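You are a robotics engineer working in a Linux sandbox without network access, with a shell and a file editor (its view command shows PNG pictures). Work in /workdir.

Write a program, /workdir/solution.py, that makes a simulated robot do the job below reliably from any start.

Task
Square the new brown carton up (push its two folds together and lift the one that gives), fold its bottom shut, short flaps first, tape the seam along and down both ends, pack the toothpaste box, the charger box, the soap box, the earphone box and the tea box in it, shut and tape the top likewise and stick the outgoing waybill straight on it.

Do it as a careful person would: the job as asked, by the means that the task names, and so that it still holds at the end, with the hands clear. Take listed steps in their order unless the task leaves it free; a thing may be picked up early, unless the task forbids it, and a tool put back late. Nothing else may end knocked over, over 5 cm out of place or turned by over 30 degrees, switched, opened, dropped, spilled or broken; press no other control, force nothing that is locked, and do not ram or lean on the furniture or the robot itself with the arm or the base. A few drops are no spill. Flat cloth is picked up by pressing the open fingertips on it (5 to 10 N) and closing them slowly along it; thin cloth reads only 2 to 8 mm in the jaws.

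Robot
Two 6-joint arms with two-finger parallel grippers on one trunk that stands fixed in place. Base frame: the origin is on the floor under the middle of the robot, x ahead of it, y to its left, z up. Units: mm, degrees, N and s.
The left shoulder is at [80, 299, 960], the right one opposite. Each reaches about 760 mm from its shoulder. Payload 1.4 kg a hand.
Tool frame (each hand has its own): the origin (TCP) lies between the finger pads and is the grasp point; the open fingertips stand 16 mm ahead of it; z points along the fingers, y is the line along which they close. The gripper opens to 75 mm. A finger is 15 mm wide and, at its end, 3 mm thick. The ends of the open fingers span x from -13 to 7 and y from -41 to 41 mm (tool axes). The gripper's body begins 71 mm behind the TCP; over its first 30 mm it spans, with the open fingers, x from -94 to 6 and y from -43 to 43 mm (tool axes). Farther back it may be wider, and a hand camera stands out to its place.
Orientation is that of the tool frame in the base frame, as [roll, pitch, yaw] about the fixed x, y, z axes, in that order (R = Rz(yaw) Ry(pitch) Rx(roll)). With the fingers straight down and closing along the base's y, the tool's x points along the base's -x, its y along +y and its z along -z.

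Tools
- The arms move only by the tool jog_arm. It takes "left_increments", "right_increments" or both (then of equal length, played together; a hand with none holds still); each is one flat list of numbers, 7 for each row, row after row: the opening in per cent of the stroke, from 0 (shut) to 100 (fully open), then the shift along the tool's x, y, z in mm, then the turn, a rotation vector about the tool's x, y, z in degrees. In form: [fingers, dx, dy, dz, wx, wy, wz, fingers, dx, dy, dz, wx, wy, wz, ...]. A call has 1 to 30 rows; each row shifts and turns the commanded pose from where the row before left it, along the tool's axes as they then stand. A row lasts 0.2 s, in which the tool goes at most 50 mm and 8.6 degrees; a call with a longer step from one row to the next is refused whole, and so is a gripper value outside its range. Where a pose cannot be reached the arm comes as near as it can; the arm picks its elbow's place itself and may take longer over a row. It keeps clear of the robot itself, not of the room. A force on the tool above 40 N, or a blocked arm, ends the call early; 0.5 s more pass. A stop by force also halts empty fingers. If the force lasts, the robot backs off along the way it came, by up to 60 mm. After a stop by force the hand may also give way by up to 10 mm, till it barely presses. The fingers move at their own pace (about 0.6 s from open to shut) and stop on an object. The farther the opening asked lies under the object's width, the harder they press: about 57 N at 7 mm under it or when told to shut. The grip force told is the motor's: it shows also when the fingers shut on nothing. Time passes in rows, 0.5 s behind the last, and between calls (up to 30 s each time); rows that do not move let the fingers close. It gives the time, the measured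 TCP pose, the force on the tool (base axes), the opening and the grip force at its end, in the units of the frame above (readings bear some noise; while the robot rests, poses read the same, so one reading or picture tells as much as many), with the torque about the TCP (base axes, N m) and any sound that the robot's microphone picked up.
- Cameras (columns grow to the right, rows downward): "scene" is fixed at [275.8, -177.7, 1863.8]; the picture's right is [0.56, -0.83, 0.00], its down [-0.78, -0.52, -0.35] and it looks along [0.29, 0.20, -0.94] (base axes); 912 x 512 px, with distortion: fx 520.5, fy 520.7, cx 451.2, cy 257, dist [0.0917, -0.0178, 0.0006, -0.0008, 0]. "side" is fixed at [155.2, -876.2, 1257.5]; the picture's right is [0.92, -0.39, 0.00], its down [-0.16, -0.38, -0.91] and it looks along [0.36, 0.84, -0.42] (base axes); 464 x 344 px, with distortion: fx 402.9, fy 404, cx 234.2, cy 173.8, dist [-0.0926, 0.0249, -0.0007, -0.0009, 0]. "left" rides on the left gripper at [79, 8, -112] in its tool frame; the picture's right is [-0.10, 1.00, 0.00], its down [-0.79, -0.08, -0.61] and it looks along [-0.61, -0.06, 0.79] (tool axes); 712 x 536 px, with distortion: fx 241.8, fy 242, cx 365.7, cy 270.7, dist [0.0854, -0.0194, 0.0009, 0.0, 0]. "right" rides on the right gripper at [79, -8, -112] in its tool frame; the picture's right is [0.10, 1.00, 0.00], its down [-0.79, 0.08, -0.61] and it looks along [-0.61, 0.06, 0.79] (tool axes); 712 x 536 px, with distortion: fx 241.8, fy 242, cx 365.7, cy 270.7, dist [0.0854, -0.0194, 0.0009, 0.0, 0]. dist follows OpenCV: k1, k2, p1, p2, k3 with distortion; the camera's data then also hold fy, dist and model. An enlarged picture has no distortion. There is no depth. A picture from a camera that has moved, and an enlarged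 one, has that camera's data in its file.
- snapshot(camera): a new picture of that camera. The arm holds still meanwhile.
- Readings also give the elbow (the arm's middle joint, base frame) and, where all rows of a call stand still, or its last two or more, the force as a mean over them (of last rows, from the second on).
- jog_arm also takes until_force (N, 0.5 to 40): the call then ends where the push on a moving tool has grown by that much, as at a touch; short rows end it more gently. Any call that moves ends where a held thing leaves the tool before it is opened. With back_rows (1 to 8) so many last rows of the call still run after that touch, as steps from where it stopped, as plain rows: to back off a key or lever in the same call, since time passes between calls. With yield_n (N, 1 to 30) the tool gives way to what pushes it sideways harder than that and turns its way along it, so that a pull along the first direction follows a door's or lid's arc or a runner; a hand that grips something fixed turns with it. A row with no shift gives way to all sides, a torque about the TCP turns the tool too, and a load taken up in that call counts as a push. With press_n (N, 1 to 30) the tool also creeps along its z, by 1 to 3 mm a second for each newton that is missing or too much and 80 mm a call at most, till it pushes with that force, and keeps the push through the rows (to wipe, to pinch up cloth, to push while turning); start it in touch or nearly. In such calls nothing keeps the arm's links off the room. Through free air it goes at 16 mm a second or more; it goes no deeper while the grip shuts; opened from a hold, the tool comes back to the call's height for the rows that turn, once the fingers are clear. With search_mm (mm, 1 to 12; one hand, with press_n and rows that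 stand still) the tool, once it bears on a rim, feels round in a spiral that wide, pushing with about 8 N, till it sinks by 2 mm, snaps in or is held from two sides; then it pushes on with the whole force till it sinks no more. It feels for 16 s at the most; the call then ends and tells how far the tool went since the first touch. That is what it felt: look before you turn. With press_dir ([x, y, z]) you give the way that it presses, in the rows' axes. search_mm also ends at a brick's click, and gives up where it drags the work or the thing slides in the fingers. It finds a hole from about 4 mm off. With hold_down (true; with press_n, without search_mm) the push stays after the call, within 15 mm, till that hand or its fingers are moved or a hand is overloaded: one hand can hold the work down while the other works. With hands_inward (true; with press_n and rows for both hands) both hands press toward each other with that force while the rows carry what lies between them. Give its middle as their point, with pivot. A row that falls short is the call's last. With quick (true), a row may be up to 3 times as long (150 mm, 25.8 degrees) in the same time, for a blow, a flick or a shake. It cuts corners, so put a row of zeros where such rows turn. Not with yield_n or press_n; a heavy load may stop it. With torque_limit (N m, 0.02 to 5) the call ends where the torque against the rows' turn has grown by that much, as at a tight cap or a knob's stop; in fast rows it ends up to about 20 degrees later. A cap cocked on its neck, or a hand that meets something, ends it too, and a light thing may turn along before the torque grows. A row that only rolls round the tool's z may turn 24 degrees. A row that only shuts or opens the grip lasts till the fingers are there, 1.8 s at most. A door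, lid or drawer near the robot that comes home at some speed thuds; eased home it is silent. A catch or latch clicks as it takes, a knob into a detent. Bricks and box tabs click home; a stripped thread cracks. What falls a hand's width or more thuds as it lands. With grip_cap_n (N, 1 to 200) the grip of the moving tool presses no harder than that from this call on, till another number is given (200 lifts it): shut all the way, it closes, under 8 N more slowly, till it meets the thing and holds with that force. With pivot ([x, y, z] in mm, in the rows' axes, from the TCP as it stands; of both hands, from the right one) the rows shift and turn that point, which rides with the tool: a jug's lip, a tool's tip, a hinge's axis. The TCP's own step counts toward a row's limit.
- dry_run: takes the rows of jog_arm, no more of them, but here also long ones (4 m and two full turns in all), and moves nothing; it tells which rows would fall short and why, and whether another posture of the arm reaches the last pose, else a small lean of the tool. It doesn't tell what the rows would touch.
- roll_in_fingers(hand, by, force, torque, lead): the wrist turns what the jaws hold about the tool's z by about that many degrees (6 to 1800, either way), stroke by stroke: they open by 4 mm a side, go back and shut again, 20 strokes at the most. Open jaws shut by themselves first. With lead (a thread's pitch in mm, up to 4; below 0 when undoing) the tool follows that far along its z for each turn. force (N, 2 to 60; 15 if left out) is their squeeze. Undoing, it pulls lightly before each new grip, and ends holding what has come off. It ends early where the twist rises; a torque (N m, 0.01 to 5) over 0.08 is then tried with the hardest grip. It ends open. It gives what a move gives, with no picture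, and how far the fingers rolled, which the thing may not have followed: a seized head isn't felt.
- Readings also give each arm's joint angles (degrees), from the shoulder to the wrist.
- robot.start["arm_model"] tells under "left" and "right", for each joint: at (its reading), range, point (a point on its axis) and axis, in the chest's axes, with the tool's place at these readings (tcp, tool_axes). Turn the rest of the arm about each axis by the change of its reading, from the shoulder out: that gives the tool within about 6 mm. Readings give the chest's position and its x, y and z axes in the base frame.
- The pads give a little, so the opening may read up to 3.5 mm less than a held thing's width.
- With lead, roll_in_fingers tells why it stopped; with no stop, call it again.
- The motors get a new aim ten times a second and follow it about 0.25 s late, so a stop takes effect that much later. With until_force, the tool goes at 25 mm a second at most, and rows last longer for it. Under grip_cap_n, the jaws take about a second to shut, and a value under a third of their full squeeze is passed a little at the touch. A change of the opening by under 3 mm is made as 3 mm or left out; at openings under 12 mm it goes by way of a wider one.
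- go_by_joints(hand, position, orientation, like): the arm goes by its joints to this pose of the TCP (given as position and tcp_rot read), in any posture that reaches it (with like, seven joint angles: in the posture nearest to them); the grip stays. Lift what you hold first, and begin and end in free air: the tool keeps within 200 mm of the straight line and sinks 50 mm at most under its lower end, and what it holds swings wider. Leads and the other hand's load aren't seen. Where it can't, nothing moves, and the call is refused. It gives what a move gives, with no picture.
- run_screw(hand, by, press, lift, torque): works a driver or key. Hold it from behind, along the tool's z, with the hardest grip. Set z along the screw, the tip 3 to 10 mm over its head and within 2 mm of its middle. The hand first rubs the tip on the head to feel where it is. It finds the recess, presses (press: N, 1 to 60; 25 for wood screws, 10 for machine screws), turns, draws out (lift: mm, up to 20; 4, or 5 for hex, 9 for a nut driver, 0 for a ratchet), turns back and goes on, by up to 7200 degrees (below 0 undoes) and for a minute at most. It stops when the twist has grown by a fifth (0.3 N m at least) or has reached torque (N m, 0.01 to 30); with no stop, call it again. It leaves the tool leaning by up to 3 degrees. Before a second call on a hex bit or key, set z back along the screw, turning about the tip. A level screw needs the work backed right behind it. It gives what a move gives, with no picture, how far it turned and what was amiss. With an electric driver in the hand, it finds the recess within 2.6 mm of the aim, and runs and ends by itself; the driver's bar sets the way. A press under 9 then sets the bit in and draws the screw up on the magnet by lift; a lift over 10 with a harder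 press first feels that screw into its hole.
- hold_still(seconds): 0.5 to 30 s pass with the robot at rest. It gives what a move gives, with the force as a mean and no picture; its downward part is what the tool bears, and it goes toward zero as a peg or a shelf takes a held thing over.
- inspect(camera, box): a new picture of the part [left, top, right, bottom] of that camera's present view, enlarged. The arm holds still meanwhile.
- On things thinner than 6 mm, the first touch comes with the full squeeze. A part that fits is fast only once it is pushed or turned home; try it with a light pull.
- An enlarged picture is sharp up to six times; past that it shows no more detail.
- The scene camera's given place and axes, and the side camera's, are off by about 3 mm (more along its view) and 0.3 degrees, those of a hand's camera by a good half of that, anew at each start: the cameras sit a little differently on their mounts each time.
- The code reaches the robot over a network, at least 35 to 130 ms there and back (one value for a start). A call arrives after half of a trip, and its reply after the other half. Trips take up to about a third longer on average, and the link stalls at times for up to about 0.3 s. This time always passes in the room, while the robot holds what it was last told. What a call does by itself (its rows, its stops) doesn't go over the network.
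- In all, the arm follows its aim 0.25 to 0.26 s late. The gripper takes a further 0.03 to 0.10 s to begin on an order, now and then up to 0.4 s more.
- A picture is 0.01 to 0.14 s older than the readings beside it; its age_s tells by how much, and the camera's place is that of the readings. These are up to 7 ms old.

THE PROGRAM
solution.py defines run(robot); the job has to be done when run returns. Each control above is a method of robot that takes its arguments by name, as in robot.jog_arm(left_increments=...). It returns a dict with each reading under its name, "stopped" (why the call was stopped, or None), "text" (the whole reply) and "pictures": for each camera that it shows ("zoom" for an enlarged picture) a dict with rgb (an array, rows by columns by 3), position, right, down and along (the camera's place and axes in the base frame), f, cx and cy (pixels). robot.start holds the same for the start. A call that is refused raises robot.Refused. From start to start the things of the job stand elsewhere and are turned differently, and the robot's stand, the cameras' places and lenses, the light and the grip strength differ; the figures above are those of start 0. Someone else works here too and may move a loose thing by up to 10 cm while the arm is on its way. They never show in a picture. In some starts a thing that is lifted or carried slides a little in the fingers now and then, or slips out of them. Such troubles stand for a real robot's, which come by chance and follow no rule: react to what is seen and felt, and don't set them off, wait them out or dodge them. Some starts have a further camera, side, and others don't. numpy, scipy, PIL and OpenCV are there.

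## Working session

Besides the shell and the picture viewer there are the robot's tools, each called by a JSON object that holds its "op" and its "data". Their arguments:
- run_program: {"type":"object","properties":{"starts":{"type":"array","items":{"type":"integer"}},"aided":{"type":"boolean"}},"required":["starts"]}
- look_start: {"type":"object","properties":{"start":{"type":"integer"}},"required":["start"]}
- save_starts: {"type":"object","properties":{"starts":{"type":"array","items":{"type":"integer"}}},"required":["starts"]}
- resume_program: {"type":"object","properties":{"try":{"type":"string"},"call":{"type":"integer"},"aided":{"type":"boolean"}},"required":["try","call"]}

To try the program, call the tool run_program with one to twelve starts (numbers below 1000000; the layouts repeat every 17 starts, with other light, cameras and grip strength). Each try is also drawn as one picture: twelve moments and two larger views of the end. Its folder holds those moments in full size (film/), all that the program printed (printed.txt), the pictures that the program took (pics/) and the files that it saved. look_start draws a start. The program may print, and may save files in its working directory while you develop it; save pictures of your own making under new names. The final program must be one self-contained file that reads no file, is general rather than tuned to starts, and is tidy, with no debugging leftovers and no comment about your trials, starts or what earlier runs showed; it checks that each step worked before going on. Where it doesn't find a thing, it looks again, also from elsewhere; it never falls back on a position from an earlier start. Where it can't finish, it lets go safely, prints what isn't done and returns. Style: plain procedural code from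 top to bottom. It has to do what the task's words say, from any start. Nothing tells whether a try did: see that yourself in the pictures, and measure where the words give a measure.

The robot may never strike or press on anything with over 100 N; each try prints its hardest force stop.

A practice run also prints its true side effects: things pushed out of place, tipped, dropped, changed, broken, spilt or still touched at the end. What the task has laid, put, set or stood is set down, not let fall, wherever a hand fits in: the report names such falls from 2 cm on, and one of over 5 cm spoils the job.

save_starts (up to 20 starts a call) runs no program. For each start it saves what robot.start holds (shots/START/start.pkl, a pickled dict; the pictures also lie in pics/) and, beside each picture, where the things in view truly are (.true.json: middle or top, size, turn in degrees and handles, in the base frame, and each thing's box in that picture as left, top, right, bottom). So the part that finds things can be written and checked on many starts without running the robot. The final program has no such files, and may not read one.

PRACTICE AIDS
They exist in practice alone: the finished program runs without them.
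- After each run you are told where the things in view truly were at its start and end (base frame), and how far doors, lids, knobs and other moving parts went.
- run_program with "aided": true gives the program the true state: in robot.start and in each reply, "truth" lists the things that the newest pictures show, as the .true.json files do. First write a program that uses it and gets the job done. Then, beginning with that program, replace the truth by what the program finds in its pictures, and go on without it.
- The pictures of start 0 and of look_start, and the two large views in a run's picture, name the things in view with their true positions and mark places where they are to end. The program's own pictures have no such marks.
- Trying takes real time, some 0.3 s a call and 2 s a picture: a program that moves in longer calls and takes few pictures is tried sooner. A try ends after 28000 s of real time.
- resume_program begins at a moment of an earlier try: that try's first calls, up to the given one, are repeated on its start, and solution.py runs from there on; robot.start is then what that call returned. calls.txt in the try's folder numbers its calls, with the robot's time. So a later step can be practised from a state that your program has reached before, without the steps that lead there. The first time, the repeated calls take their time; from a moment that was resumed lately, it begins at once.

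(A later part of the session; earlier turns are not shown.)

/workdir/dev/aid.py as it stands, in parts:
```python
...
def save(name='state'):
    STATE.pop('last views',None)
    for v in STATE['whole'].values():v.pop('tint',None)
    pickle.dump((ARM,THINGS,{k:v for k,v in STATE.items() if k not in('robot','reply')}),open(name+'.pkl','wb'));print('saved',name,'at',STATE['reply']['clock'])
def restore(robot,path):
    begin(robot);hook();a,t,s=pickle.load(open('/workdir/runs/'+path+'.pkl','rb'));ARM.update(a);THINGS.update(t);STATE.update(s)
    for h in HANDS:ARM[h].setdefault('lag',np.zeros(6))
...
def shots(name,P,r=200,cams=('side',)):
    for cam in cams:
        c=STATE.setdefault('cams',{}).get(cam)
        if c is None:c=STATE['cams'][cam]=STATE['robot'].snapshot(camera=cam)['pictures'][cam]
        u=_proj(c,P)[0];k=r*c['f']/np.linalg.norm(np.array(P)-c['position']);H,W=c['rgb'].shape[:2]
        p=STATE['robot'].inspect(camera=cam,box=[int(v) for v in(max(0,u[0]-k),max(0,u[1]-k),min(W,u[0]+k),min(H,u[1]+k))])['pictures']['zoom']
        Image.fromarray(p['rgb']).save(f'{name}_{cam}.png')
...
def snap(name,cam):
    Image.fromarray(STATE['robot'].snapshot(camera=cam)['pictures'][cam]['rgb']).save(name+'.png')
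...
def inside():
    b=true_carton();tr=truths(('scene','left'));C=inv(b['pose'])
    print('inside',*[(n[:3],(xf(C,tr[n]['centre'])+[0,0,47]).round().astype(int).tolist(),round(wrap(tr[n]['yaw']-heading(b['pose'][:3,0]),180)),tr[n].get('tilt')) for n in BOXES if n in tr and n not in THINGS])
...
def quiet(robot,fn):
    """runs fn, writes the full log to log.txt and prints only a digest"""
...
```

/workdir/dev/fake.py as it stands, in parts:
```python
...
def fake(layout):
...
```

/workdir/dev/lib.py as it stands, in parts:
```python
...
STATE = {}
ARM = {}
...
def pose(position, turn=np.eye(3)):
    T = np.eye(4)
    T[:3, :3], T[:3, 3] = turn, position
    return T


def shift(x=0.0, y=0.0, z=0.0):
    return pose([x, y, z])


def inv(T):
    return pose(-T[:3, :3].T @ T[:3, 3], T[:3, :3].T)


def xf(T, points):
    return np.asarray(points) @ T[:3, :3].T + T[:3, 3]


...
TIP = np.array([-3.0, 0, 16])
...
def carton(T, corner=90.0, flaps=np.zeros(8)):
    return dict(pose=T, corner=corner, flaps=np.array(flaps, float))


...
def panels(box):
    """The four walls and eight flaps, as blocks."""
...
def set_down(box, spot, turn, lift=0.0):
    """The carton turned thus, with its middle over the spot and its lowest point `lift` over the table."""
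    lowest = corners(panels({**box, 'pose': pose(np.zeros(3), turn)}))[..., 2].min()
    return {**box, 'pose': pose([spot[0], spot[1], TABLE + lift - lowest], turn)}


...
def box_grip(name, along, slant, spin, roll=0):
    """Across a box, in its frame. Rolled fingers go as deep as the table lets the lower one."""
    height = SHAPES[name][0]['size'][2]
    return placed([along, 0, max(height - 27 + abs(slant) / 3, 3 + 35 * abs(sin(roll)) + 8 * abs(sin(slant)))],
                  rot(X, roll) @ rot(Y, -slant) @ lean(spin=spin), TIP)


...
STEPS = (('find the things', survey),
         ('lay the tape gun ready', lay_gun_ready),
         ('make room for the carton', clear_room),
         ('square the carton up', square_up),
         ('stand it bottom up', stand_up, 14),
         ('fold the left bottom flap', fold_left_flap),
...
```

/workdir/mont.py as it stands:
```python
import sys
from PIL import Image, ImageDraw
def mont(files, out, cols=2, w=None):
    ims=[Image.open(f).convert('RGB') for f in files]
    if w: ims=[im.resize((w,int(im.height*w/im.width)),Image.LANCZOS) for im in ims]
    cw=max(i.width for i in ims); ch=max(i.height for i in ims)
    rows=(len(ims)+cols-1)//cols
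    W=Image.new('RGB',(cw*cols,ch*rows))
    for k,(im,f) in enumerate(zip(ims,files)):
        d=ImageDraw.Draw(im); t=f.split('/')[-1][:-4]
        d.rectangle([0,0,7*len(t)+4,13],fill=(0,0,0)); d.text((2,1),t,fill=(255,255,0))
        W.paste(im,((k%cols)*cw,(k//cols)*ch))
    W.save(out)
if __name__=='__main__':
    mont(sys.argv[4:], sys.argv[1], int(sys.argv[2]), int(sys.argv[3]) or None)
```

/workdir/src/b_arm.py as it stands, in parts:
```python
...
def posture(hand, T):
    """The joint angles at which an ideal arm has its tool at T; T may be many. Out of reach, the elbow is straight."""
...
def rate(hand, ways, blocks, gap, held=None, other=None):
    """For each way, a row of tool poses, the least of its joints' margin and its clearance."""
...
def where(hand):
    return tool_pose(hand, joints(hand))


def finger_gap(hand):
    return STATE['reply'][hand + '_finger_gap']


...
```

```bash
cd /workdir && cat src/l_label.py src/m_run.py; cat full.py res.py build.py; cat dev/aid.py
```

```text
# ---------------------------------------------------------------- the waybill
# Its frame lies in its middle: x points from the end that overhangs the feeder to the other one.

PINCH = np.array([-33.0, 0, 0])
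FREE_LENGTH = 80.0
LAYING_DIP = 35


def label_site():
    return np.array([max(410, STATE['front'] + 125), 40, 60])


def label_place():
    """On the far long flap, beside the seam, as the card shows."""
    return STATE['carton']['pose'] @ shift(0, -38, LID)


def label_grip(skew, flip):
    return placed(PINCH, rot(Z, skew) @ axes(X, flip * Z), TIP)


def raised(T, dip, up, ahead=0, roll=0):
    """The label with its pinched end raised and shifted from T, and its free end dipping."""
    return T @ placed(PINCH + [ahead, 0, up], rot(X, roll) @ rot(Y, dip), PINCH)


def see_label(view, T, leeway):
    """Shifts and turns the label's pose until it fits the white patch that is seen there; None if none does."""
    def sheet(values):
        return pose(T[:3, 3] + values[:3], rot(Z, values[3]) @ T[:3, :3])

    red, blue, light = tint(view)
    scale = view['lens'][0, 0] / np.linalg.norm(view_pose(view)[:3, 3] - T[:3, 3])
    white = (np.hypot(red - 0.14, blue - 0.08) < 0.11) & (light > -0.3)
    size = int(4 * scale) + 1
    for patch in patches(grow(grow(grow(white, size), -2 * size), size), 700 * scale ** 2)[:3]:
        hull = cv2.fillConvexPoly(np.zeros(white.shape, 'u1'), cv2.convexHull(cv2.findNonZero(patch.astype('u1'))), 1) > 0
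        border = np.argwhere(patch & ~grow(hull, -2))[:, ::-1]
        seen = [(view, sight_lines(view, np.random.default_rng(0).permutation(border)[:200]))]
        values, gaps = fit(lambda p: ray_gaps(seen, [(sheet(p)[:3, 3], sheet(p)[:3, :3], np.array([47, 30, 0]))]), np.zeros(4), leeway, (15, 5, 1.5))
        debug('  label', values.round(1), round(np.mean(np.abs(gaps) < 2), 2))
        if np.mean(np.abs(gaps) < 2) > 0.6:
            return sheet(values)
    return None


def take_label():
    """Pinches the overhanging end and peels the label off the feeder. Gives the grip, in the label's frame."""
    options = [(skew, flip, dip, roll) for skew in range(-15, 46, 15) for flip in (1, -1) for dip in range(15, 66, 5) for roll in range(-20, 21, 10)]
    laying = rate('right', [[raised(label_place(), LAYING_DIP, up) @ label_grip(*o[:2]) for up in (8, 70)] for o in options], surroundings(), 10)
    cost = np.array([abs(skew) / 6 + dip / 10 + abs(roll) / 4 for skew, _, dip, roll in options])
    for _ in range(4):
        find_thing('feeder', 'right')
        T = THINGS['feeder'] @ shift(-36, 0, 75)
        taking = rate('right', [[raised(T, dip, *at, roll) @ label_grip(skew, flip) for at in ((35, -35), (5, -30), (5, 0), (55, 5))]
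                                for skew, flip, dip, roll in options], surroundings('feeder'), 35)
        skew, flip, dip, roll = choose('pinch the label', options, np.minimum(np.minimum(taking, laying), 12) + 12 - cost)
        grip = label_grip(skew, flip)
        travel('right', raised(T, dip, 35, -35, roll) @ grip, surroundings(), 45)
        settle('right')
        T = see_label(look('right', T[:3, 3], 90), T, [15, 15, 10, 5])
        if T is None:
            continue
        for at in ((5, -30), (5, 0)):
            follow(8, right=raised(T, dip, *at, roll) @ grip)
            settle('right')
        fingers(5, right=0)
        relax('right')
        follow(6, right=[raised(T, dip, *at, roll) @ grip for at in ((25, -2), (55, 5))] + [lifted('right', 50, raised(T, dip, 55, 5, roll) @ grip)])
        ARM['right']['held'] = np.array([(*xf(inv(grip), [x, y, 0]), 16) for x in (-15, 10, 35) for y in (-15, 15)])
        aim = hang_label(grip)
        if aim is not None:
            return grip, aim
        ARM['right']['held'] = None
    fail('the waybill does not come off the feeder')


def hang_label(grip):
    """Brings the label over its place and turns it straight. Gives that place as the arm has to aim at it, or None if no label is seen."""
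    aim = label_place()
    hanging = raised(aim, LAYING_DIP + 8, 75, 18)
    travel('right', raised(aim, LAYING_DIP, 75, 18) @ grip, surroundings())
    if carton_moved():
        return hang_label(grip)
    for attempt in range(3):
        settle('right')
        T = see_label(look('scene', hanging[:3, 3], 130), hanging, [15, 15, 5, 8])
        if T is None:
            return aim if attempt else None
        if np.linalg.norm((T - hanging)[:2, 3]) < 4 and abs(wrap(heading(T[:3, 0]) - heading(hanging[:3, 0]))) < 1:
            break
        aim = blend(aim, hanging @ inv(T) @ aim, 0.8)
        follow(6, 2, right=raised(aim, LAYING_DIP, 75, 18) @ grip)
    return aim


def stick_label():
    """Lays the label down from its free end, pins it with the left hand, draws the right fingers out and wipes it on."""
    grip, aim = take_label()
    P, low = label_place(), raised(aim, LAYING_DIP, 8) @ grip
    along, holding = P[:3, 0], pose(-58 * P[:3, 0] - 8 * Z) @ low
    turns = [lean(heading(-along) + aside, tilt, spin) for aside in range(0, 121, 10) for tilt in range(10, 46, 5) for spin in (-90, 90)]
    scores = [rate('left', [[placed(xf(P, [x, y, up]), turn, TIP) for x in (45, end) for y in (-24, 24) for up in (0, 30)] for turn in turns],
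                   surroundings('carton'), 0, None, as_obstacle('right', posture('right', T), 10)) for end, T in ((4, low), (-48, holding))]
    turn = choose('press on the label', turns, overall(*scores) + 20 * np.abs([P[:3, 1] @ turn[:, 0] for turn in turns]))

    def left(x, y, up, force=np.zeros(3)):
        return placed(xf(P, [x, y, up]), turn, TIP), force

    ARM['right']['held'] = None
    for up in (50, 36, 22, 10):
        follow(5, right=raised(aim, LAYING_DIP, up, FREE_LENGTH - 1 - np.sqrt(FREE_LENGTH ** 2 - up ** 2)) @ grip)
        settle('right', within=2.5 if up > 20 else 8)
    travel('left', left(38, 0, 30)[0], surroundings(), 0)
    settle('left')
    for x in (38, 22, 6):
        follow(8, left=[ARM['left']['aim'], lifted('left', 8), left(x, 0, 8), left(x, 0, 0), left(x, 0, 0, -10 * Z)])
    relax('right')
    follow(4, openings={'right': 16}, right=[shift(z=4) @ low] * 4 + [pose(8 * Z - 35 * along) @ low, shift(z=18) @ holding])
    follow(8, openings={'right': 0}, right=[shift(z=18) @ holding] * 3 + [holding, (holding, -14 * Z)])
    for y in (0, -12, 12, -24, 24):
        follow(12, left=[ARM['left']['aim'], lifted('left', 12), left(43, y, 12), left(43, y, 0), left(43, y, 0, -6 * Z)], right=(holding, -14 * Z))
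        for x in np.linspace(43, -48, 4)[1:]:
            follow(8, left=left(x, y, 0, -4.5 * along - 6 * Z), right=(holding, 5 * along - 14 * Z))
            trim('left', Z, 0.6, turning=False)
        relax('left')
    follow(12, left=[ARM['left']['aim'], lifted('left', 50)], right=[holding, lifted('right', 50, holding)])
    withdraw()
    T = see_label(look('scene', label_place()[:3, 3], 130), label_place(), [15, 15, 1, 8])
    report('labelled')
    if T is None or abs(wrap(heading(T[:3, 0]) - seam_heading(STATE['carton']))) > 5:
        fail('the waybill is not seen lying straight on the carton')


# ---------------------------------------------------------------- the job

def recover():
    """Frees both hands after a trouble. What they still hold goes back where it was taken; what they lost lies somewhere below."""
    for hand in HANDS:
        if ARM[hand]['load'] and not holds(hand, ARM[hand]['load'][0]):
            name, _, grip = ARM[hand]['load']
            T = where(hand) @ inv(grip)
            if name not in BOXES or not is_upright(STATE['carton']) or apart([block(T[:3, 3], 0, [1, 1, 1])], [footprint(STATE['carton'])]) > 0:
                THINGS[name] = pose([*T[:2, 3], TABLE], rot(Z, heading(T[:3, 0])))
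            ARM[hand].update(held=None, load=None, weight=[])
        with suppress(RuntimeError):
            back_off(hand)
    for hand in sorted(HANDS, key=lambda hand: bool(ARM[hand]['load'])):
        if ARM[hand]['load']:
            put(hand, *ARM[hand]['load'])
        ARM[hand].update(held=None, point=TIP)
        with suppress(RuntimeError):
            park(hand)


def attempt(step, *arguments):
    """Does a step; after a trouble, frees the hands, finds the carton again and starts the step anew."""
    for retries in range(4):
        STATE['retries'] = retries
        try:
            if retries:
                recover()
                if 'carton' in STATE:
                    withdraw((), 8)
            step(*arguments)
            return
        except (RuntimeError, STATE['robot'].Refused) as trouble:
            debug('again:', trouble)
            last = trouble
    raise last


def lay_gun_ready():
    STATE.setdefault('home', THINGS['gun'])
    STATE['stand'] = gun_stand()
    move_gun(STATE['stand'])
    park('right')


def put_gun_back():
    move_carton(label_site(), 80)
    move_gun(STATE['home'])


STEPS = (('find the things', survey),
         ('lay the tape gun ready', lay_gun_ready),
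         ('make room for the carton', clear_room),
         ('square the carton up', square_up),
         ('stand it bottom up', stand_up, 14),
         ('fold the left bottom flap', fold_left_flap),
         ('fold the right bottom flap', fold_right_flap, False),
         ('fold the long bottom flaps', fold_long_flaps),
         ('tape the bottom', tape_seam),
         ('lay the carton on its side', lay_on_side),
         ('stand it on its bottom', stand_up, 0),
         *((f'pack the {name}', pack_box, name) for name in SLOTS),
         ('fold the left top flap', fold_left_flap),
         ('fold the right top flap', fold_right_flap, True),
         ('fold the long top flaps', fold_long_flaps),
         ('tape the top', tape_seam),
         ('put the tape gun back', put_gun_back),
         ('stick the waybill on', stick_label))


def run(robot, first=0):
    if not first:
        begin(robot)
    for k, (name, *step) in list(enumerate(STEPS))[first:]:
        debug('STEP', k, name)
        try:
            attempt(*step)
        except (RuntimeError, robot.Refused) as trouble:
            with suppress(RuntimeError, robot.Refused):
                recover()
            print(f'Stopped: {trouble}. Not done:', '; '.join(name for name, *_ in STEPS[k:]))
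            return
        save(f's{k + 1}')
    print('Done.')
import sys; sys.path.insert(0,'/workdir/dev')
from aid import *
def run(robot):
    quiet(robot,lambda:lib.run(robot))
# res.py RUN STEP -> writes solution.py that resumes the job at that step, prints the call number
import sys,re
run,k=sys.argv[1],int(sys.argv[2]);last=sys.argv[3] if len(sys.argv)>3 else '99'
open('/workdir/solution.py','w').write(f'''import sys; sys.path.insert(0,'/workdir/dev')
from aid import *
def run(robot):
    restore(robot,'{run}/s{k}');lib.STEPS=STEPS[:{last}]
    quiet(robot,lambda:lib.run(robot,{k}))
''')
t=float(re.findall(r'saved s%d at ([\d.]+)'%k,open(f'/workdir/runs/{run}/log.txt').read())[-1])
L=[l.split() for l in open(f'/workdir/runs/{run}/calls.txt')]
print([' '.join(l) for l in L if abs(float(l[1])-t)<0.06])
import glob,sys,re
s=''.join(open(f).read() for f in sorted(glob.glob('/workdir/src/*.py'))).rstrip()+'\n'
open('/workdir/dev/lib.py','w').write(s+"\n\ndef debug(*a):print(*a)\ndef debug_limit(*a):pass\ndef debug_inside():pass\ndef debug_gun(g,a,b):print('  aside',a,round(b,2))\ndef debug_sounds():\n    n=STATE.get('told',0);STATE['told']=len(STATE['heard']);return [h[6:] for h in STATE['heard'][n:]]\n")
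f=''.join(l for l in s.splitlines(True) if not re.match(r"\s*(debug\w*\(|report\(|save\(|STATE\['(parts|flipped|gun)'\] = )",l))
f=f.replace("def run(robot, first=0):\n    if not first:\n        begin(robot)\n    for k, (name, *step) in list(enumerate(STEPS))[first:]:","def run(robot):\n    begin(robot)\n    for k, (name, *step) in enumerate(STEPS):")
compile(f,'final','exec');open('/workdir/dev/final.py','w').write(f)
if len(sys.argv)>1: open('/workdir/solution.py','w').write(f)
print(f.count('\n'),'lines')
from lib import *
import lib, pickle, time
from PIL import Image
np.set_printoptions(precision=1,suppress=True,linewidth=170)
ERR16={'left':np.array([0.02,0.13,0.12,-0.37,-0.12,-0.43,-2.,0.09,-0.53]),'right':np.array([0.43,0.36,-0.42,0.25,0.94,-1.0,0.32,0.8,0.])}
TR={}
def truths(cams=('scene','side')):
    seen={}
    for c in cams:
        try: seen.update({t['name']:t for t in STATE['robot'].snapshot(camera=c)['truth']})
        except STATE['robot'].Refused: pass
    TR.update(seen);return seen
def true_carton():
    """in the frame whose z points to the bottom end (or the top, once STATE['flipped']), x towards the left wall"""
    t=truths();n='new brown carton';get=lambda s:t.get((n+' '+s).strip())
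    sides=['left','right','back','front']
    P=[get('left wall'),get('right wall'),get('back wall'),get('')]+[get(f'{s} {e} flap') for e in('bottom','top') for s in sides]
    old=STATE.get('true flaps',np.zeros(8));fl=np.array([p['now'] if p else o for p,o in zip(P[4:],old)]);STATE['true flaps']=fl
    th=P[0]['now'] if P[0] else P[1]['now'] if P[1] else 180-P[2]['now'] if P[2] else STATE.get('true corner',90.);STATE['true corner']=th
    # x to the left wall, z to the bottom: y points from the back wall to the front wall
    order=[0,1,3,2];P=[P[4*j+i] for j in range(3) for i in order];fl=fl[[0,1,3,2,4,5,7,6]]
    C=np.array([b[0] for b in panels(carton(np.eye(4),th,fl))]);k=[i for i,p in enumerate(P) if p]
    A=C[k];B=np.array([P[i]['centre'] for i in k])
    R=Rotation.align_vectors(B-B.mean(0),A-A.mean(0))[0].as_matrix();T=pose(B.mean(0)-R@A.mean(0),R)
    if STATE.get('flipped'):T=T@pose([0,0,0],rot(X,180));th=180-th;fl=fl[[4,5,7,6,0,1,3,2]]
    return carton(T,th,fl)
def report(tag):
    if 'truth' not in STATE['reply']:return print(tag,*[off_aim(h).round().astype(int) for h in HANDS])
    try:b=true_carton()
    except Exception as e:return print(tag,'no truth')
    T=b['pose']
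    print(tag,'th',round(b['corner'],1),T[:3,3].round().astype(int),'az %.0f'%heading(T[:3,0]),'xz %.0f'%(100*T[2,0]),'Z',(T[:3,2]*100).round().astype(int),'fl',b['flaps'][:4].round().astype(int),*[off_aim(h).round().astype(int) for h in HANDS],'give',*[int(np.linalg.norm(ARM[h]['sent'][:3,3]-reading(h)[:3,3])) for h in HANDS],*debug_sounds())
    return b
def fake_find():
    b=report('seen');T=b['pose'];az=heading(T[:3,0]);R=rot(Z,-az)@T[:3,:3]
    a=np.degrees(np.arctan2(R[2,1],R[1,1]));STATE['carton']=set_down(b,T[:2,3],rot(Z,az)@rot(X,90*round(a/90)));return STATE['carton']
def hook():
    lib.report=report;lib.save=save;lib.debug_gun=debug_gun;lib.debug_inside=lambda:'truth' in STATE['reply'] and inside()
def debug_gun(grip,a,b):
    t='-'
    if 'truth' in STATE['reply']:
        C=inv(true_carton()['pose']);g=TR.get('blue tape gun');c,h=xf(C,g['centre'])[1]-1,xf(C,g['handles'][0])[1]
        t='roll %.0f roller %.0f'%(h+(c-h)*1.3,h+(c-h)*2.45)
    print('  aside',a,round(b,2),'| seen y %.0f'%(a+xf(inv(STATE['carton']['pose'])@where('right')@inv(grip),ROLLER)[1]),'true',t)
def save(name='state'):
    STATE.pop('last views',None)
    for v in STATE['whole'].values():v.pop('tint',None)
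    pickle.dump((ARM,THINGS,{k:v for k,v in STATE.items() if k not in('robot','reply')}),open(name+'.pkl','wb'));print('saved',name,'at',STATE['reply']['clock'])
def restore(robot,path):
    begin(robot);hook();a,t,s=pickle.load(open('/workdir/runs/'+path+'.pkl','rb'));ARM.update(a);THINGS.update(t);STATE.update(s)
    for h in HANDS:ARM[h].setdefault('lag',np.zeros(6))
def _proj(c,P):
    q=(np.atleast_2d(P)-c['position'])@np.array([c['right'],c['down'],c['along']]).T
    return q[:,:2]/q[:,2:]*c['f']+[c['cx'],c['cy']]
def shots(name,P,r=200,cams=('side',)):
    for cam in cams:
        c=STATE.setdefault('cams',{}).get(cam)
        if c is None:c=STATE['cams'][cam]=STATE['robot'].snapshot(camera=cam)['pictures'][cam]
        u=_proj(c,P)[0];k=r*c['f']/np.linalg.norm(np.array(P)-c['position']);H,W=c['rgb'].shape[:2]
        p=STATE['robot'].inspect(camera=cam,box=[int(v) for v in(max(0,u[0]-k),max(0,u[1]-k),min(W,u[0]+k),min(H,u[1]+k))])['pictures']['zoom']
        Image.fromarray(p['rgb']).save(f'{name}_{cam}.png')
def check_things():
    tr=truths();o=[]
    for n,T in THINGS.items():
        k={'gun':'blue tape gun','feeder':'outgoing waybill'}.get(n,n);at={'gun':[93.9,16.4,0],'feeder':[-36,0,0]}.get(n,[0,0,0])
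        if k in tr:o+=[n[:5],np.r_[(xf(T,at)-tr[k]['centre'])[:2],wrap(heading(T[:,0])-tr[k]['yaw']-90*(n=='feeder'),180)].round().astype(int)]
    print(*o)
def check_gun(grip):
    g=truths(('scene','side','right')).get('blue tape gun');G=where('right')@inv(grip)
    if g:print('   gun true-model (gun axes)',G[:3,:3].T@(g['centre']-xf(G,[93.9,16.4,29])),g.get('tilt'))
def snap(name,cam):
    Image.fromarray(STATE['robot'].snapshot(camera=cam)['pictures'][cam]['rgb']).save(name+'.png')
def ends(tag='',hands=(('left',1),('right',-1))):
    C=STATE['carton']['pose']
    for hand,s in hands:
        target=xf(C,[112*s,0,20])
        turns=[lean(heading(-s*C[:3,0])+o,t,sp) for o in range(-60,61,15) for t in (30,40,50,60,70) for sp in range(-180,180,30)]
        poses=np.array([placed(target-d*R@SIGHT,R,CAMERA_AT) for R in turns for d in (200,240)])
        sc=rate(hand,poses[:,None],surroundings(),75)
        k=np.argmax(np.minimum(sc,10)+20*((poses[:,:3,:3]@SIGHT)@(-s*C[:3,0])))
        travel(hand,poses[k],surroundings(),100);wait(.6)
        shots(tag+'end',target,110,(hand,));park(hand)
def fix_things(names=None,limit=30):
    tr=truths()
    for n in names or BOXES:
        if n in tr and n in THINGS and np.linalg.norm(THINGS[n][:2,3]-tr[n]['centre'][:2])>limit:
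            THINGS[n]=pose([*tr[n]['centre'][:2],TABLE],rot(Z,tr[n]['yaw']));print('fixed',n)
def inside():
    b=true_carton();tr=truths(('scene','left'));C=inv(b['pose'])
    print('inside',*[(n[:3],(xf(C,tr[n]['centre'])+[0,0,47]).round().astype(int).tolist(),round(wrap(tr[n]['yaw']-heading(b['pose'][:3,0]),180)),tr[n].get('tilt')) for n in BOXES if n in tr and n not in THINGS])
def lab(tag,cams=('scene',),hand='right'):
    t=truths(('scene','side','right')).get('outgoing waybill')
    print(tag,t and (t['centre'],t['yaw'],t.get('tilt'),t['foot_top_z']),'gap',finger_gap('right'),off_aim('right').round(1),*debug_sounds())
    shots(tag,t['centre'] if t else xf(where('right'),[0,0,40]),100,cams)
    if hand:shots2(tag,hand,t['centre'] if t else xf(where('right'),[0,0,40]))
def shots2(tag,hand,P):
    v=look(hand,np.array(P,float),90);Image.fromarray(v['rgb']).save(tag+'_hand.png')
lib.lab=lab

import builtins,io
def quiet(robot,fn):
    """runs fn, writes the full log to log.txt and prints only a digest"""
    hook();f=open('log.txt','w',buffering=1);L=[]
    def pr(*a,**k):
        b=io.StringIO();builtins.print(*a,file=b,**k);t=b.getvalue();f.write(t);L.append(t)
    lib.print=pr;globals()['print']=pr
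    import sys
    tf=open('trace.txt','w',buffering=1);send0=lib.send
    def send(tracks,*a,**k):
        ok=None
        try:send0(tracks,*a,**k);ok=True
        finally:note_trace(tracks,ok)
    def note_trace(tracks,ok):
        fr=sys._getframe(2);names=[]
        while fr and len(names)<3:
            if fr.f_code.co_name not in('<lambda>','run'):names.append(fr.f_code.co_name)
            fr=fr.f_back
        r=STATE['reply']
        tf.write('%.1f %s %s\n'%(r['clock'],'<'.join(names),' | '.join('%s at %s off %s give %d F %s gap %.1f'%(h[0],xf(where(h),ARM[h]['point']).round().astype(int),off_aim(h).round().astype(int),np.linalg.norm(ARM[h]['sent'][:3,3]-reading(h)[:3,3]),np.round(r[h+'_contact_force']).astype(int),finger_gap(h)) for h in tracks)+('' if ok else ' CUT')))
    lib.send=send
    try:fn()
    except Exception:
        import traceback;pr(traceback.format_exc())
    finally:
        steps=[l for l in L if l.startswith('STEP')]
        builtins.print(steps[-1].strip() if steps else '','| cuts',sum(l.startswith('cut short') for l in L),'retries',sum(l.startswith('again') for l in L),'|',L[-1].split('Not done')[0][-400:])
```

```bash
cd /workdir && python build.py && python res.py 118_start56 12 15; cat t29.py; grep -n -A12 "STEP 12" runs/118_start56/log.txt | cut -c1-220 | head -40; python pk.py 2>&1 | head -3; cat pk.py dg.py
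```

```text
2353 lines
['719 874.9 s jog_arm']
import sys; sys.path.insert(0,'/workdir/dev')
from fake import *
r=fake(8)
for site in ([405,-50,141],[420,-50,141],[395,-60,148]):
  STATE['carton']=set_down(carton(np.eye(4),90,[0,0,0,0,90,90,90,90]),site[:2],rot(Z,site[2]));C=STATE['carton']['pose']
  B=ROOM+panels(STATE['carton'])[:8]
  print(site,'tip s',np.arange(-80,21,10))
  for z in (20,):
   for slant in np.arange(-35,6,5):
    row=[]
    for s in np.arange(-80,21,10):
        o=[(roll,yaw) for roll in range(-12,25,4) for yaw in range(-30,31,10)]
        P=np.array([C@placed([s,31,z-47],rot(Z,yaw)@rot(X,roll)@rot(Y,-slant)@lean(spin=180),TIP) for roll,yaw in o])
        sc=rate('left',P[:,None],B,20);k=np.argmax(sc)
        row.append('%3d(%d,%d)'%(sc[k],*o[k]) if sc[k]>-2 else '.')
    print('%4d'%slant,' '.join(row))
245:STEP 12 pack the charger box
246-  near charger box 0.64 [ 5. -3.] -1
247-  near charger box 0.63 [ 0. -1.] 1
248-pack a box 9 (0, 47)
249-  near charger box 0.61 [-1.  3.] -1
250-  alike 0.95 177.0
251-  alike 0.89 169.0
252-  gap 51.2 [ 0.7 -2.1 -4.3]
253-above th 90.8 [404 -52 802] az 141 xz -0 Z [  0   0 100] fl [1 0 1 1] [-2  2  2] [-2 -2 -1] give 2 3
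254-in th 90.8 [404 -52 803] az 141 xz -0 Z [  0   0 100] fl [1 0 1 1] [-1  2  0] [-2 -2 -1] give 7 3
255-shoved th 90.8 [406 -49 803] az 139 xz 0 Z [  0   0 100] fl [ 1 -2  0  1] [ 12 -12  21] [-2 -2 -1] give 8 3
256-out th 90.8 [406 -49 802] az 139 xz 0 Z [  0   0 100] fl [ 1 -1  0  1] [ 2 -1 24] [-2 -2 -1] give 15 3
257-  found [400. -50.] 138.0 91.7 [ 0.  0.  0.  0. 90. 90. 90. 90.] 0.93
Traceback (most recent call last):
  File "/workdir/pk.py", line 8, in <module>
    C,P=pics(sys.argv[1]);print(len(C),len(P))
import sys,os,glob
def pics(run):
    L=[l.split() for l in open(f'/workdir/runs/{run}/calls.txt')]
    C=[float(l[1]) for l in L if l[-1] in('snapshot','inspect')]
    P=sorted((f for f in os.listdir(f'/workdir/runs/{run}/pics') if f.endswith('png') and not f.startswith('000')),key=lambda f:int(f.split('_')[0]))
    return C,P
if __name__=='__main__':
    C,P=pics(sys.argv[1]);print(len(C),len(P))
    print(*[f'{t}:{p[:-4]}' for t,p in zip(C,P) if float(sys.argv[2])<=t<=float(sys.argv[3])])
import sys,glob,re
for d in sorted(glob.glob('runs/%s_start*'%sys.argv[1])):
    if len(sys.argv)>2 and d.split('start')[1] not in sys.argv[2:]:continue
    step='';out=[];last=None;n=0
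    for i,l in enumerate(open(d+'/log.txt')):
        if l.startswith('STEP'):step=l.split()[1]
        if l.startswith(('again','cut short','Stopped','Traceback')):
            t=l.strip().split('Not done')[0][:150]
            if (step,t)==last:n+=1;continue
            if n:out[-1]+=f' x{n+1}'
            n=0;last=(step,t);out.append(f'  [{step}] L{i+1} {t}')
    print(d);print('\n'.join(out))
```

```bash
cd /workdir && cat > solution.py <<'EOF'
import sys; sys.path.insert(0,'/workdir/dev')
from aid import *
def run(robot):
    restore(robot,'118_start56/s12');lib.STEPS=STEPS[:13]
    s0=lib.shove_on;f0=lib.follow;n=[0]
    def shove(y):
        save('shove')
        def fol(*a,**k):
            f0(*a,**k);C=inv(STATE['carton']['pose']);A=ARM['left']
            print('  F tip',xf(C@where('left'),TIP).round(0)+[0,0,47],'aim',xf(C@A['aim'],TIP).round(0)+[0,0,47],'q',A['q'].round(0),'lag',A['lag'].round(1),'sent-q',(posture('left',A['sent'])-A['q']).round(1),'F',np.round(C[:3,:3]@STATE['reply']['left_contact_force']),'gap',finger_gap('left'))
            n[0]+=1;shots('sh%d'%n[0],STATE['carton']['pose'][:3,3]+[0,0,80],200,('side','scene'));snap('sh%d_left'%n[0],'left');inside()
        lib.follow=fol;s0(y);lib.follow=f0
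    lib.shove_on=shove
    quiet(robot,lambda:lib.run(robot,12))
EOF
```

```text
(no output)
```

{"op": "resume_program", "data": {"try": "118_start56", "call": 719, "aided": true}}

```text
start 56: the program ran to its end; ended at 948 s after 100 calls; force stops 0; side effects: none; picture: runs/119_start56/film.png
truly, at the start (base frame, mm): new brown carton middle [350.0, 60.0, 752.0], turned -90.0 degrees; toothpaste box middle [250.0, 403.0, 767.0], turned -106.0 degrees; new brown carton inside top [305.0, 60.0, 828.0], turned -90.0 degrees; charger box middle [538.0, 76.0, 767.0], turned -22.0 degrees; soap box middle [374.0, 387.0, 765.0], turned 83.0 degrees; earphone box middle [506.0, 279.0, 764.0], turned 173.0 degrees; tea box middle [236.0, 237.0, 770.0], turned -86.0 degrees; outgoing waybill middle [340.0, -455.0, 825.0], turned -90.0 degrees; new brown carton back bottom flap middle [261.0, -90.0, 761.0], turned to 0.0 degrees (shut 90.0, open 0.0); new brown carton front bottom flap middle [261.0, 60.0, 752.0], turned to 0.0 degrees (shut 90.0, open 0.0); new brown carton left bottom flap middle [265.0, 95.0, 758.0], turned to 0.0 degrees (shut 90.0, open 0.0); new brown carton back wall middle [350.0, -90.0, 761.0], turned to 178.0 degrees (shut 90.0, open 0.0); new brown carton right bottom flap middle [265.0, -125.0, 754.0], turned to -0.0 degrees (shut 90.0, open 0.0); new brown carton left wall middle [350.0, 95.0, 758.0], turned to 2.0 degrees (shut 90.0, open 0.0); new brown carton right wall middle [350.0, -125.0, 754.0], turned to 2.0 degrees (shut 90.0, open 0.0); new brown carton back top flap middle [439.0, -90.0, 761.0], turned to 0.0 degrees (shut 90.0, open 0.0)
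truly, at the end (base frame, mm): new brown carton middle [457.0, 10.0, 802.0], turned -42.0 degrees; toothpaste box middle [446.0, -42.0, 774.0], turned 136.0 degrees; new brown carton inside top [406.0, -47.0, 758.0], turned -42.0 degrees; charger box middle [383.0, -75.0, 772.0], turned 139.0 degrees; soap box middle [374.0, 387.0, 765.0], turned 83.0 degrees; earphone box middle [506.0, 279.0, 764.0], turned 173.0 degrees; tea box middle [236.0, 237.0, 770.0], turned -86.0 degrees; outgoing waybill middle [340.0, -455.0, 825.0], turned -90.0 degrees; new brown carton back top flap middle [356.0, -105.0, 891.0], turned to 0.5 degrees (shut 90.0, open 0.0); door lever middle [39.0, 522.0, 1021.0], turned to -0.0 degrees (shut 0.0, open 40.0); new brown carton left top flap middle [324.0, 27.0, 887.0], turned to 0.9 degrees (shut 90.0, open 0.0); new brown carton back wall middle [355.0, -105.0, 802.0], turned to 90.8 degrees (shut 90.0, open 0.0); label feeder middle [376.0, -455.0, 787.0], turned -90.0 degrees; new brown carton right top flap middle [490.0, -123.0, 887.0], turned to -1.3 degrees (shut 90.0, open 0.0); new brown carton left wall middle [323.0, 28.0, 802.0], turned to 89.2 degrees (shut 90.0, open 0.0); new brown carton back bottom flap middle [381.0, -77.0, 752.0], turned to 90.0 degrees (shut 90.0, open 0.0)
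truly, parts that move: new brown carton back bottom flap turns from 90 (shut) to 0 (open) degrees: 0 at the start, -9.3 to 90.4 on the way, 90 at the end; new brown carton front bottom flap turns from 90 (shut) to 0 (open) degrees: 0 at the start, -0.1 to 90.4 on the way, 90.2 at the end; new brown carton left bottom flap turns from 90 (shut) to 0 (open) degrees: 0 at the start, 0 to 149 on the way, 89.9 at the end; new brown carton back wall turns from 90 (shut) to 0 (open) degrees: 178 at the start, 45 to 178 on the way, 90.8 at the end; new brown carton right bottom flap turns from 90 (shut) to 0 (open) degrees: -0 at the start, -0 to 142.6 on the way, 89.9 at the end; new brown carton left wall turns from 90 (shut) to 0 (open) degrees: 2 at the start, 2 to 135 on the way, 89.2 at the end; new brown carton right wall turns from 90 (shut) to 0 (open) degrees: 2 at the start, 2 to 135 on the way, 89.2 at the end; new brown carton back top flap turns from 90 (shut) to 0 (open) degrees: 0 at the start, -0.1 to 2.2 on the way, 0.5 at the end
  F tip [-34.  31.  48.] aim [-36.  31.  54.] q [46. 58. 52. 51. 80.  5.] lag [ 0.1 -0.8  0.2 -0.3  0.1 -0.4] sent-q [-0.2 -0.8 -0.6  0.7 -0.5  0.4] F [ 1.  0. -2.] gap 61.6
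  F tip [-69.  29.  46.] aim [-71.  31.  52.] q [47. 48. 78. 16. 84.  9.] lag [ 0.1 -0.6  0.  -0.3 -0.1 -0. ] sent-q [ 0.2 -0.8  0.6 -0.7  0.5  0.4] F [-3. -1. -0.] gap 24.4
  F tip [-44.  33.  37.] aim [-26.  31.  20.] q [46. 66. 44. 57. 80.  4.] lag [ 0.1  1.9 -0.   2.8  0.3 -0.6] sent-q [-0.1  0.2 -0.6  0.4 -0.6 -0.4] F [8. 1. 1.] gap 24.4
  F tip [-43.  32.  40.] aim [-26.  31.  20.] q [46. 66. 44. 57. 80.  4.] lag [ 0.2  4.8 -5.4  6.6  0.4 -0. ] sent-q [-0.2 -6.2  6.4 -5.5 -0.6 -0.5] F [-1.  2. -1.] gap 24.4
  F tip [-44.  32.  86.] aim [-36.  31.  54.] q [46. 58. 52. 51. 80.  5.] lag [ 0.1  7.3 -7.5  6.5  0.4 -0.1] sent-q [-0.  -6.2  6.4 -5.5 -0.6 -0.5] F [ 7. -1. -1.] gap 24.4
STEP 12 pack the charger box | cuts 0 retries 0 | Done.
```

```bash
cd /workdir && grep -n "inside\|F tip" runs/119_start56/log.txt | cut -c1-200; ls runs/119_start56; python mont.py view/m.png 3 520 runs/119_start56/sh{1,2,3}_left.png runs/119_start56/sh{1,2,3}_scene.png runs/119_start56/sh{1,2,3}_side.png
```

```text
12:inside ('too', [-27, -31, 18], -2, 0) ('cha', [-8, 34, 17], 0, 3)
13:inside ('too', [-26, -31, 18], -2, 0) ('cha', [-7, 34, 17], 0, 3)
14:inside ('too', [-26, -31, 18], -1, 0) ('cha', [2, 36, 23], 1, 13)
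15:inside ('too', [-26, -31, 18], -2, 0) ('cha', [2, 36, 23], 1, 13)
17:inside ('too', [-26, -31, 18], -2, 0) ('cha', [-1, 36, 16], 1, 3)
21:inside ('too', [-26, -31, 19], -2, 0) ('cha', [-1, 35, 16], 1, 3)
calls.txt
film
film.png
log.txt
pics
printed.txt
s13.pkl
sh1_left.png
sh1_scene.png
sh1_side.png
sh2_left.png
sh2_scene.png
sh2_side.png
sh3_left.png
sh3_scene.png
sh3_side.png
sh4_left.png
sh4_scene.png
sh4_side.png
sh5_left.png
sh5_scene.png
sh5_side.png
shove.pkl
solution.py
trace.txt
```

View /workdir/view/m.png

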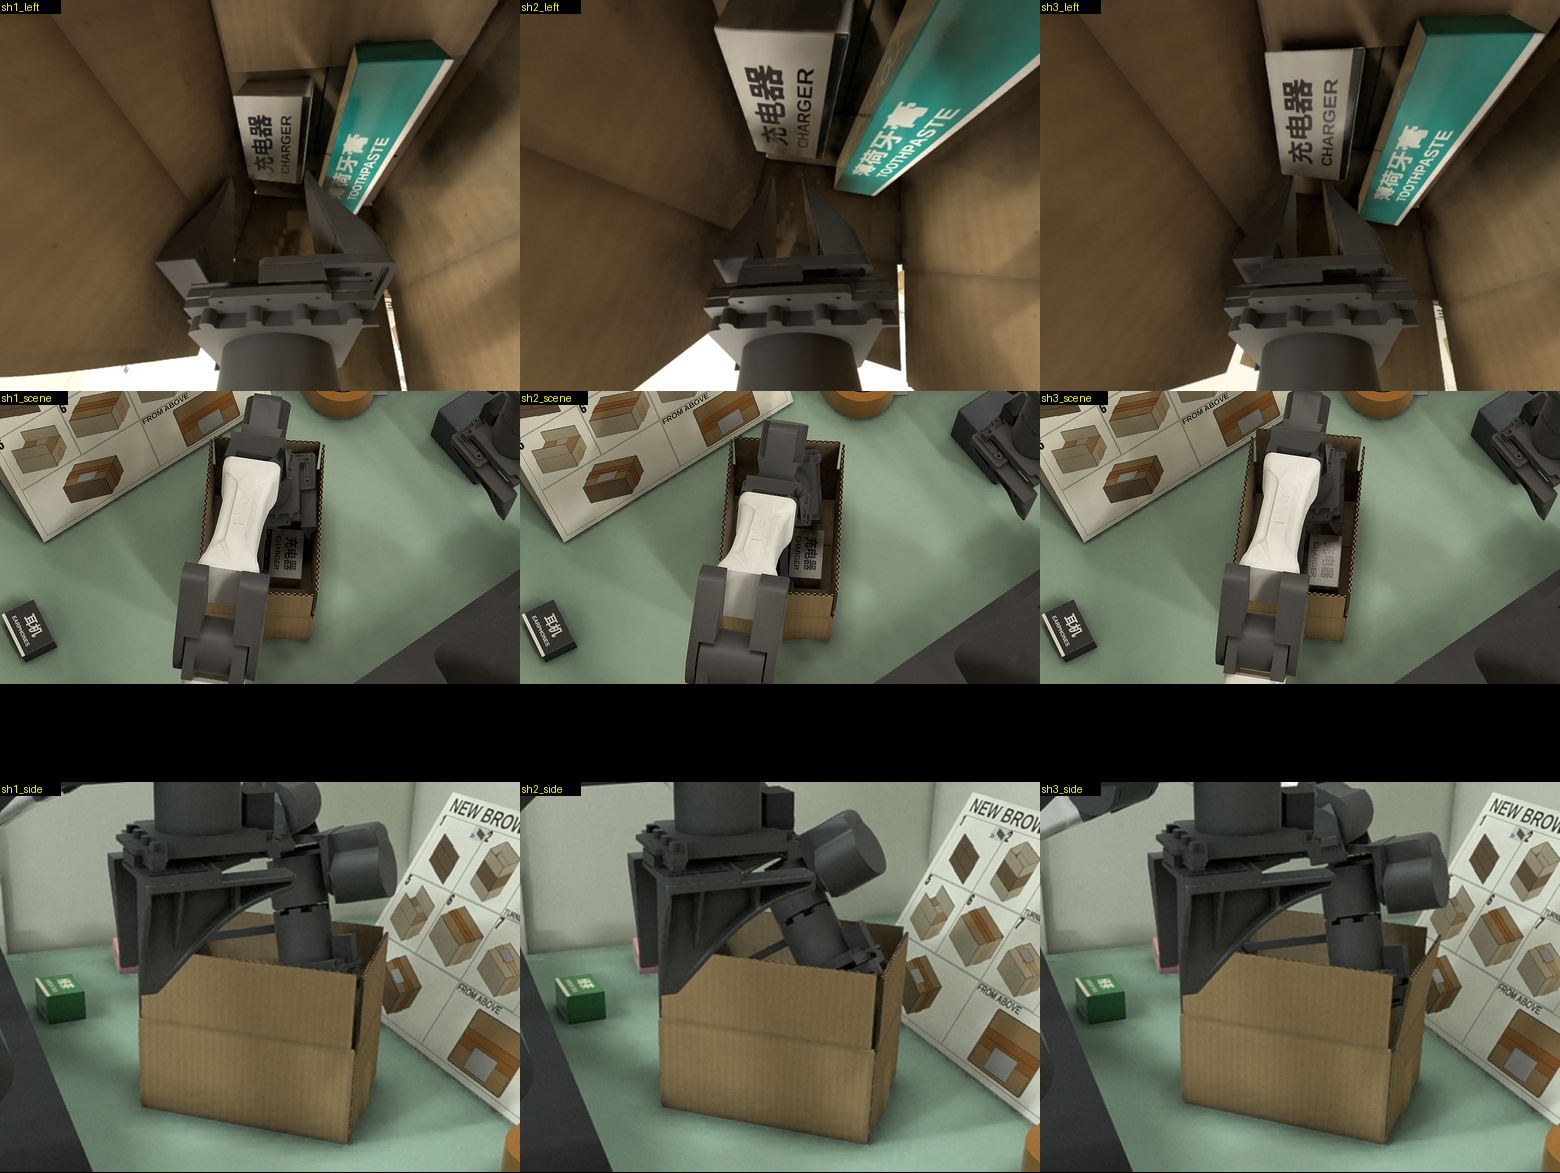

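```bash
cd /workdir
cat > t30.py <<'EOF'
import sys; sys.path.insert(0,'/workdir/dev')
from fake import *
r=fake(8)
name='charger box'
for site in ([405,-50,141],[420,-50,141],[395,-35,141],[405,-35,141]):
  STATE['carton']=set_down(carton(np.eye(4),90,[0,0,0,0,90,90,90,90]),site[:2],rot(Z,site[2]));C=STATE['carton']['pose']
  B=ROOM+panels(STATE['carton'])[:8]
  print(site,'box s',np.arange(-5,21,5))
  for yaw in (-10,0,10,20):
   for ln in (12,):
    row=[]
    for s in np.arange(-5,21,5):
        T=C@pose([s,31,26*sin(ln)-47],rot(Z,yaw)@rot(X,ln))
        o=[(a,sl) for a in (-34,-31,-28) for sl in np.arange(-22.5,1,2.5)]
        P=np.array([[up@T@box_grip(name,a,sl,180) for up in (np.eye(4),shift(z=25))] for a,sl in o])
        sc=rate('left',P,B,61);k=np.argmax(sc)
        row.append('%3d(%d,%d)'%(sc[k],*o[k]))
    print('%4d %d'%(yaw,ln),' '.join(row))
EOF
python t30.py; python - <<'EOF'
import re,glob
for d in sorted(glob.glob('/workdir/runs/11[5-8]_start*/log.txt')):
    L=[l for l in open(d) if l.startswith('inside')]
    if len(L)>1: print(d[14:26],L[-1].strip()[:200])
EOF
```

```text
[405, -50, 141] box s [-5  0  5 10 15 20]
 -10 12   5(-34,-22)   4(-34,-20)   3(-34,-17)   2(-34,-15)   1(-34,-12)   0(-31,-10)
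   0 12   8(-34,-17)   8(-31,-12)   7(-34,-12)   6(-34,-10)   2(-34,-10)   3(-34,-7)
  10 12   7(-31,-15)   6(-31,-12)   6(-31,-10)   5(-31,-7)   4(-34,-7)   1(-31,-5)
  20 12   7(-28,-12)   6(-28,-10)   5(-31,-10)   3(-31,-7)   2(-34,-7)   1(-28,-2)
[420, -50, 141] box s [-5  0  5 10 15 20]
 -10 12   5(-34,-22)   4(-34,-20)   3(-34,-17)   2(-34,-15)   1(-34,-12)   0(-31,-10)
   0 12   8(-34,-17)   8(-31,-12)   7(-34,-12)   6(-34,-10)   2(-34,-10)   2(-34,-7)
  10 12   7(-31,-15)   6(-31,-12)   6(-31,-10)   5(-31,-7)   4(-34,-7)   1(-31,-5)
  20 12   7(-28,-12)   6(-28,-10)   5(-31,-10)   3(-31,-7)   2(-34,-7)   1(-28,-2)
[395, -35, 141] box s [-5  0  5 10 15 20]
 -10 12   5(-34,-22)   4(-34,-20)   3(-34,-17)   2(-34,-15)   1(-34,-12)   0(-31,-10)
   0 12   8(-34,-17)   8(-31,-12)   7(-34,-12)   6(-34,-10)   2(-34,-10)   3(-34,-7)
  10 12   7(-31,-15)   6(-31,-12)   6(-31,-10)   5(-31,-7)   4(-34,-7)   1(-31,-5)
  20 12   7(-28,-12)   6(-28,-10)   5(-31,-10)   3(-31,-7)   2(-34,-7)   1(-28,-2)
[405, -35, 141] box s [-5  0  5 10 15 20]
 -10 12   5(-34,-22)   4(-34,-20)   3(-34,-17)   2(-34,-15)   1(-34,-12)   0(-31,-10)
   0 12   8(-34,-17)   8(-31,-12)   7(-34,-12)   6(-34,-10)   2(-34,-10)   2(-34,-7)
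  10 12   7(-31,-15)   6(-31,-12)   6(-31,-10)   5(-31,-7)   4(-34,-7)   1(-31,-5)
  20 12   7(-28,-12)   6(-28,-10)   5(-31,-10)   3(-31,-7)   2(-34,-7)   1(-28,-2)
118_start51/ inside ('too', [-22, -40, 19], 0, 0) ('cha', [20, 29, 17], 6, 4) ('soa', [-67, 25, 16], 1, 0) ('ear', [-61, 29, 45], -1, 0) ('tea', [-17, -35, 56], -1, 0)
118_start53/ inside ('too', [-17, -48, 19], 3, 0) ('cha', [-5, 49, 16], 0, 3) ('soa', [-60, -1, 32], 2, 51) ('ear', [376, -43, 215], 33, 70) ('tea', [433, -55, 248], 40, 5)
118_start54/ inside ('too', [-28, -35, 19], 1, 0) ('cha', [-2, 29, 17], 1, 3) ('soa', [-68, 21, 35], 1, 30) ('ear', [-72, 28, 67], 1, 30) ('tea', [-16, -33, 56], 1, 0)
118_start55/ inside ('too', [-16, -37, 19], -2, 0) ('cha', [-1, 25, 16], 0, 3) ('soa', [-68, 22, 34], 0, 30) ('ear', [-72, 23, 66], 0, 30) ('tea', [-5, -36, 56], 3, 0)
118_start56/ inside ('too', [-26, -30, 19], -2, 0) ('cha', [-1, 34, 16], 0, 3) ('soa', [-68, 29, 35], 1, 30) ('ear', [-72, 32, 66], 1, 30) ('tea', [-20, -40, 56], 3, 0)
118_start59/ inside ('too', [-21, -36, 19], -1, 0) ('cha', [-1, 30, 16], 1, 3) ('soa', [-68, 21, 34], 1, 30) ('ear', [-71, 27, 66], -2, 30) ('tea', [-5, -33, 56], 0, 0)
```

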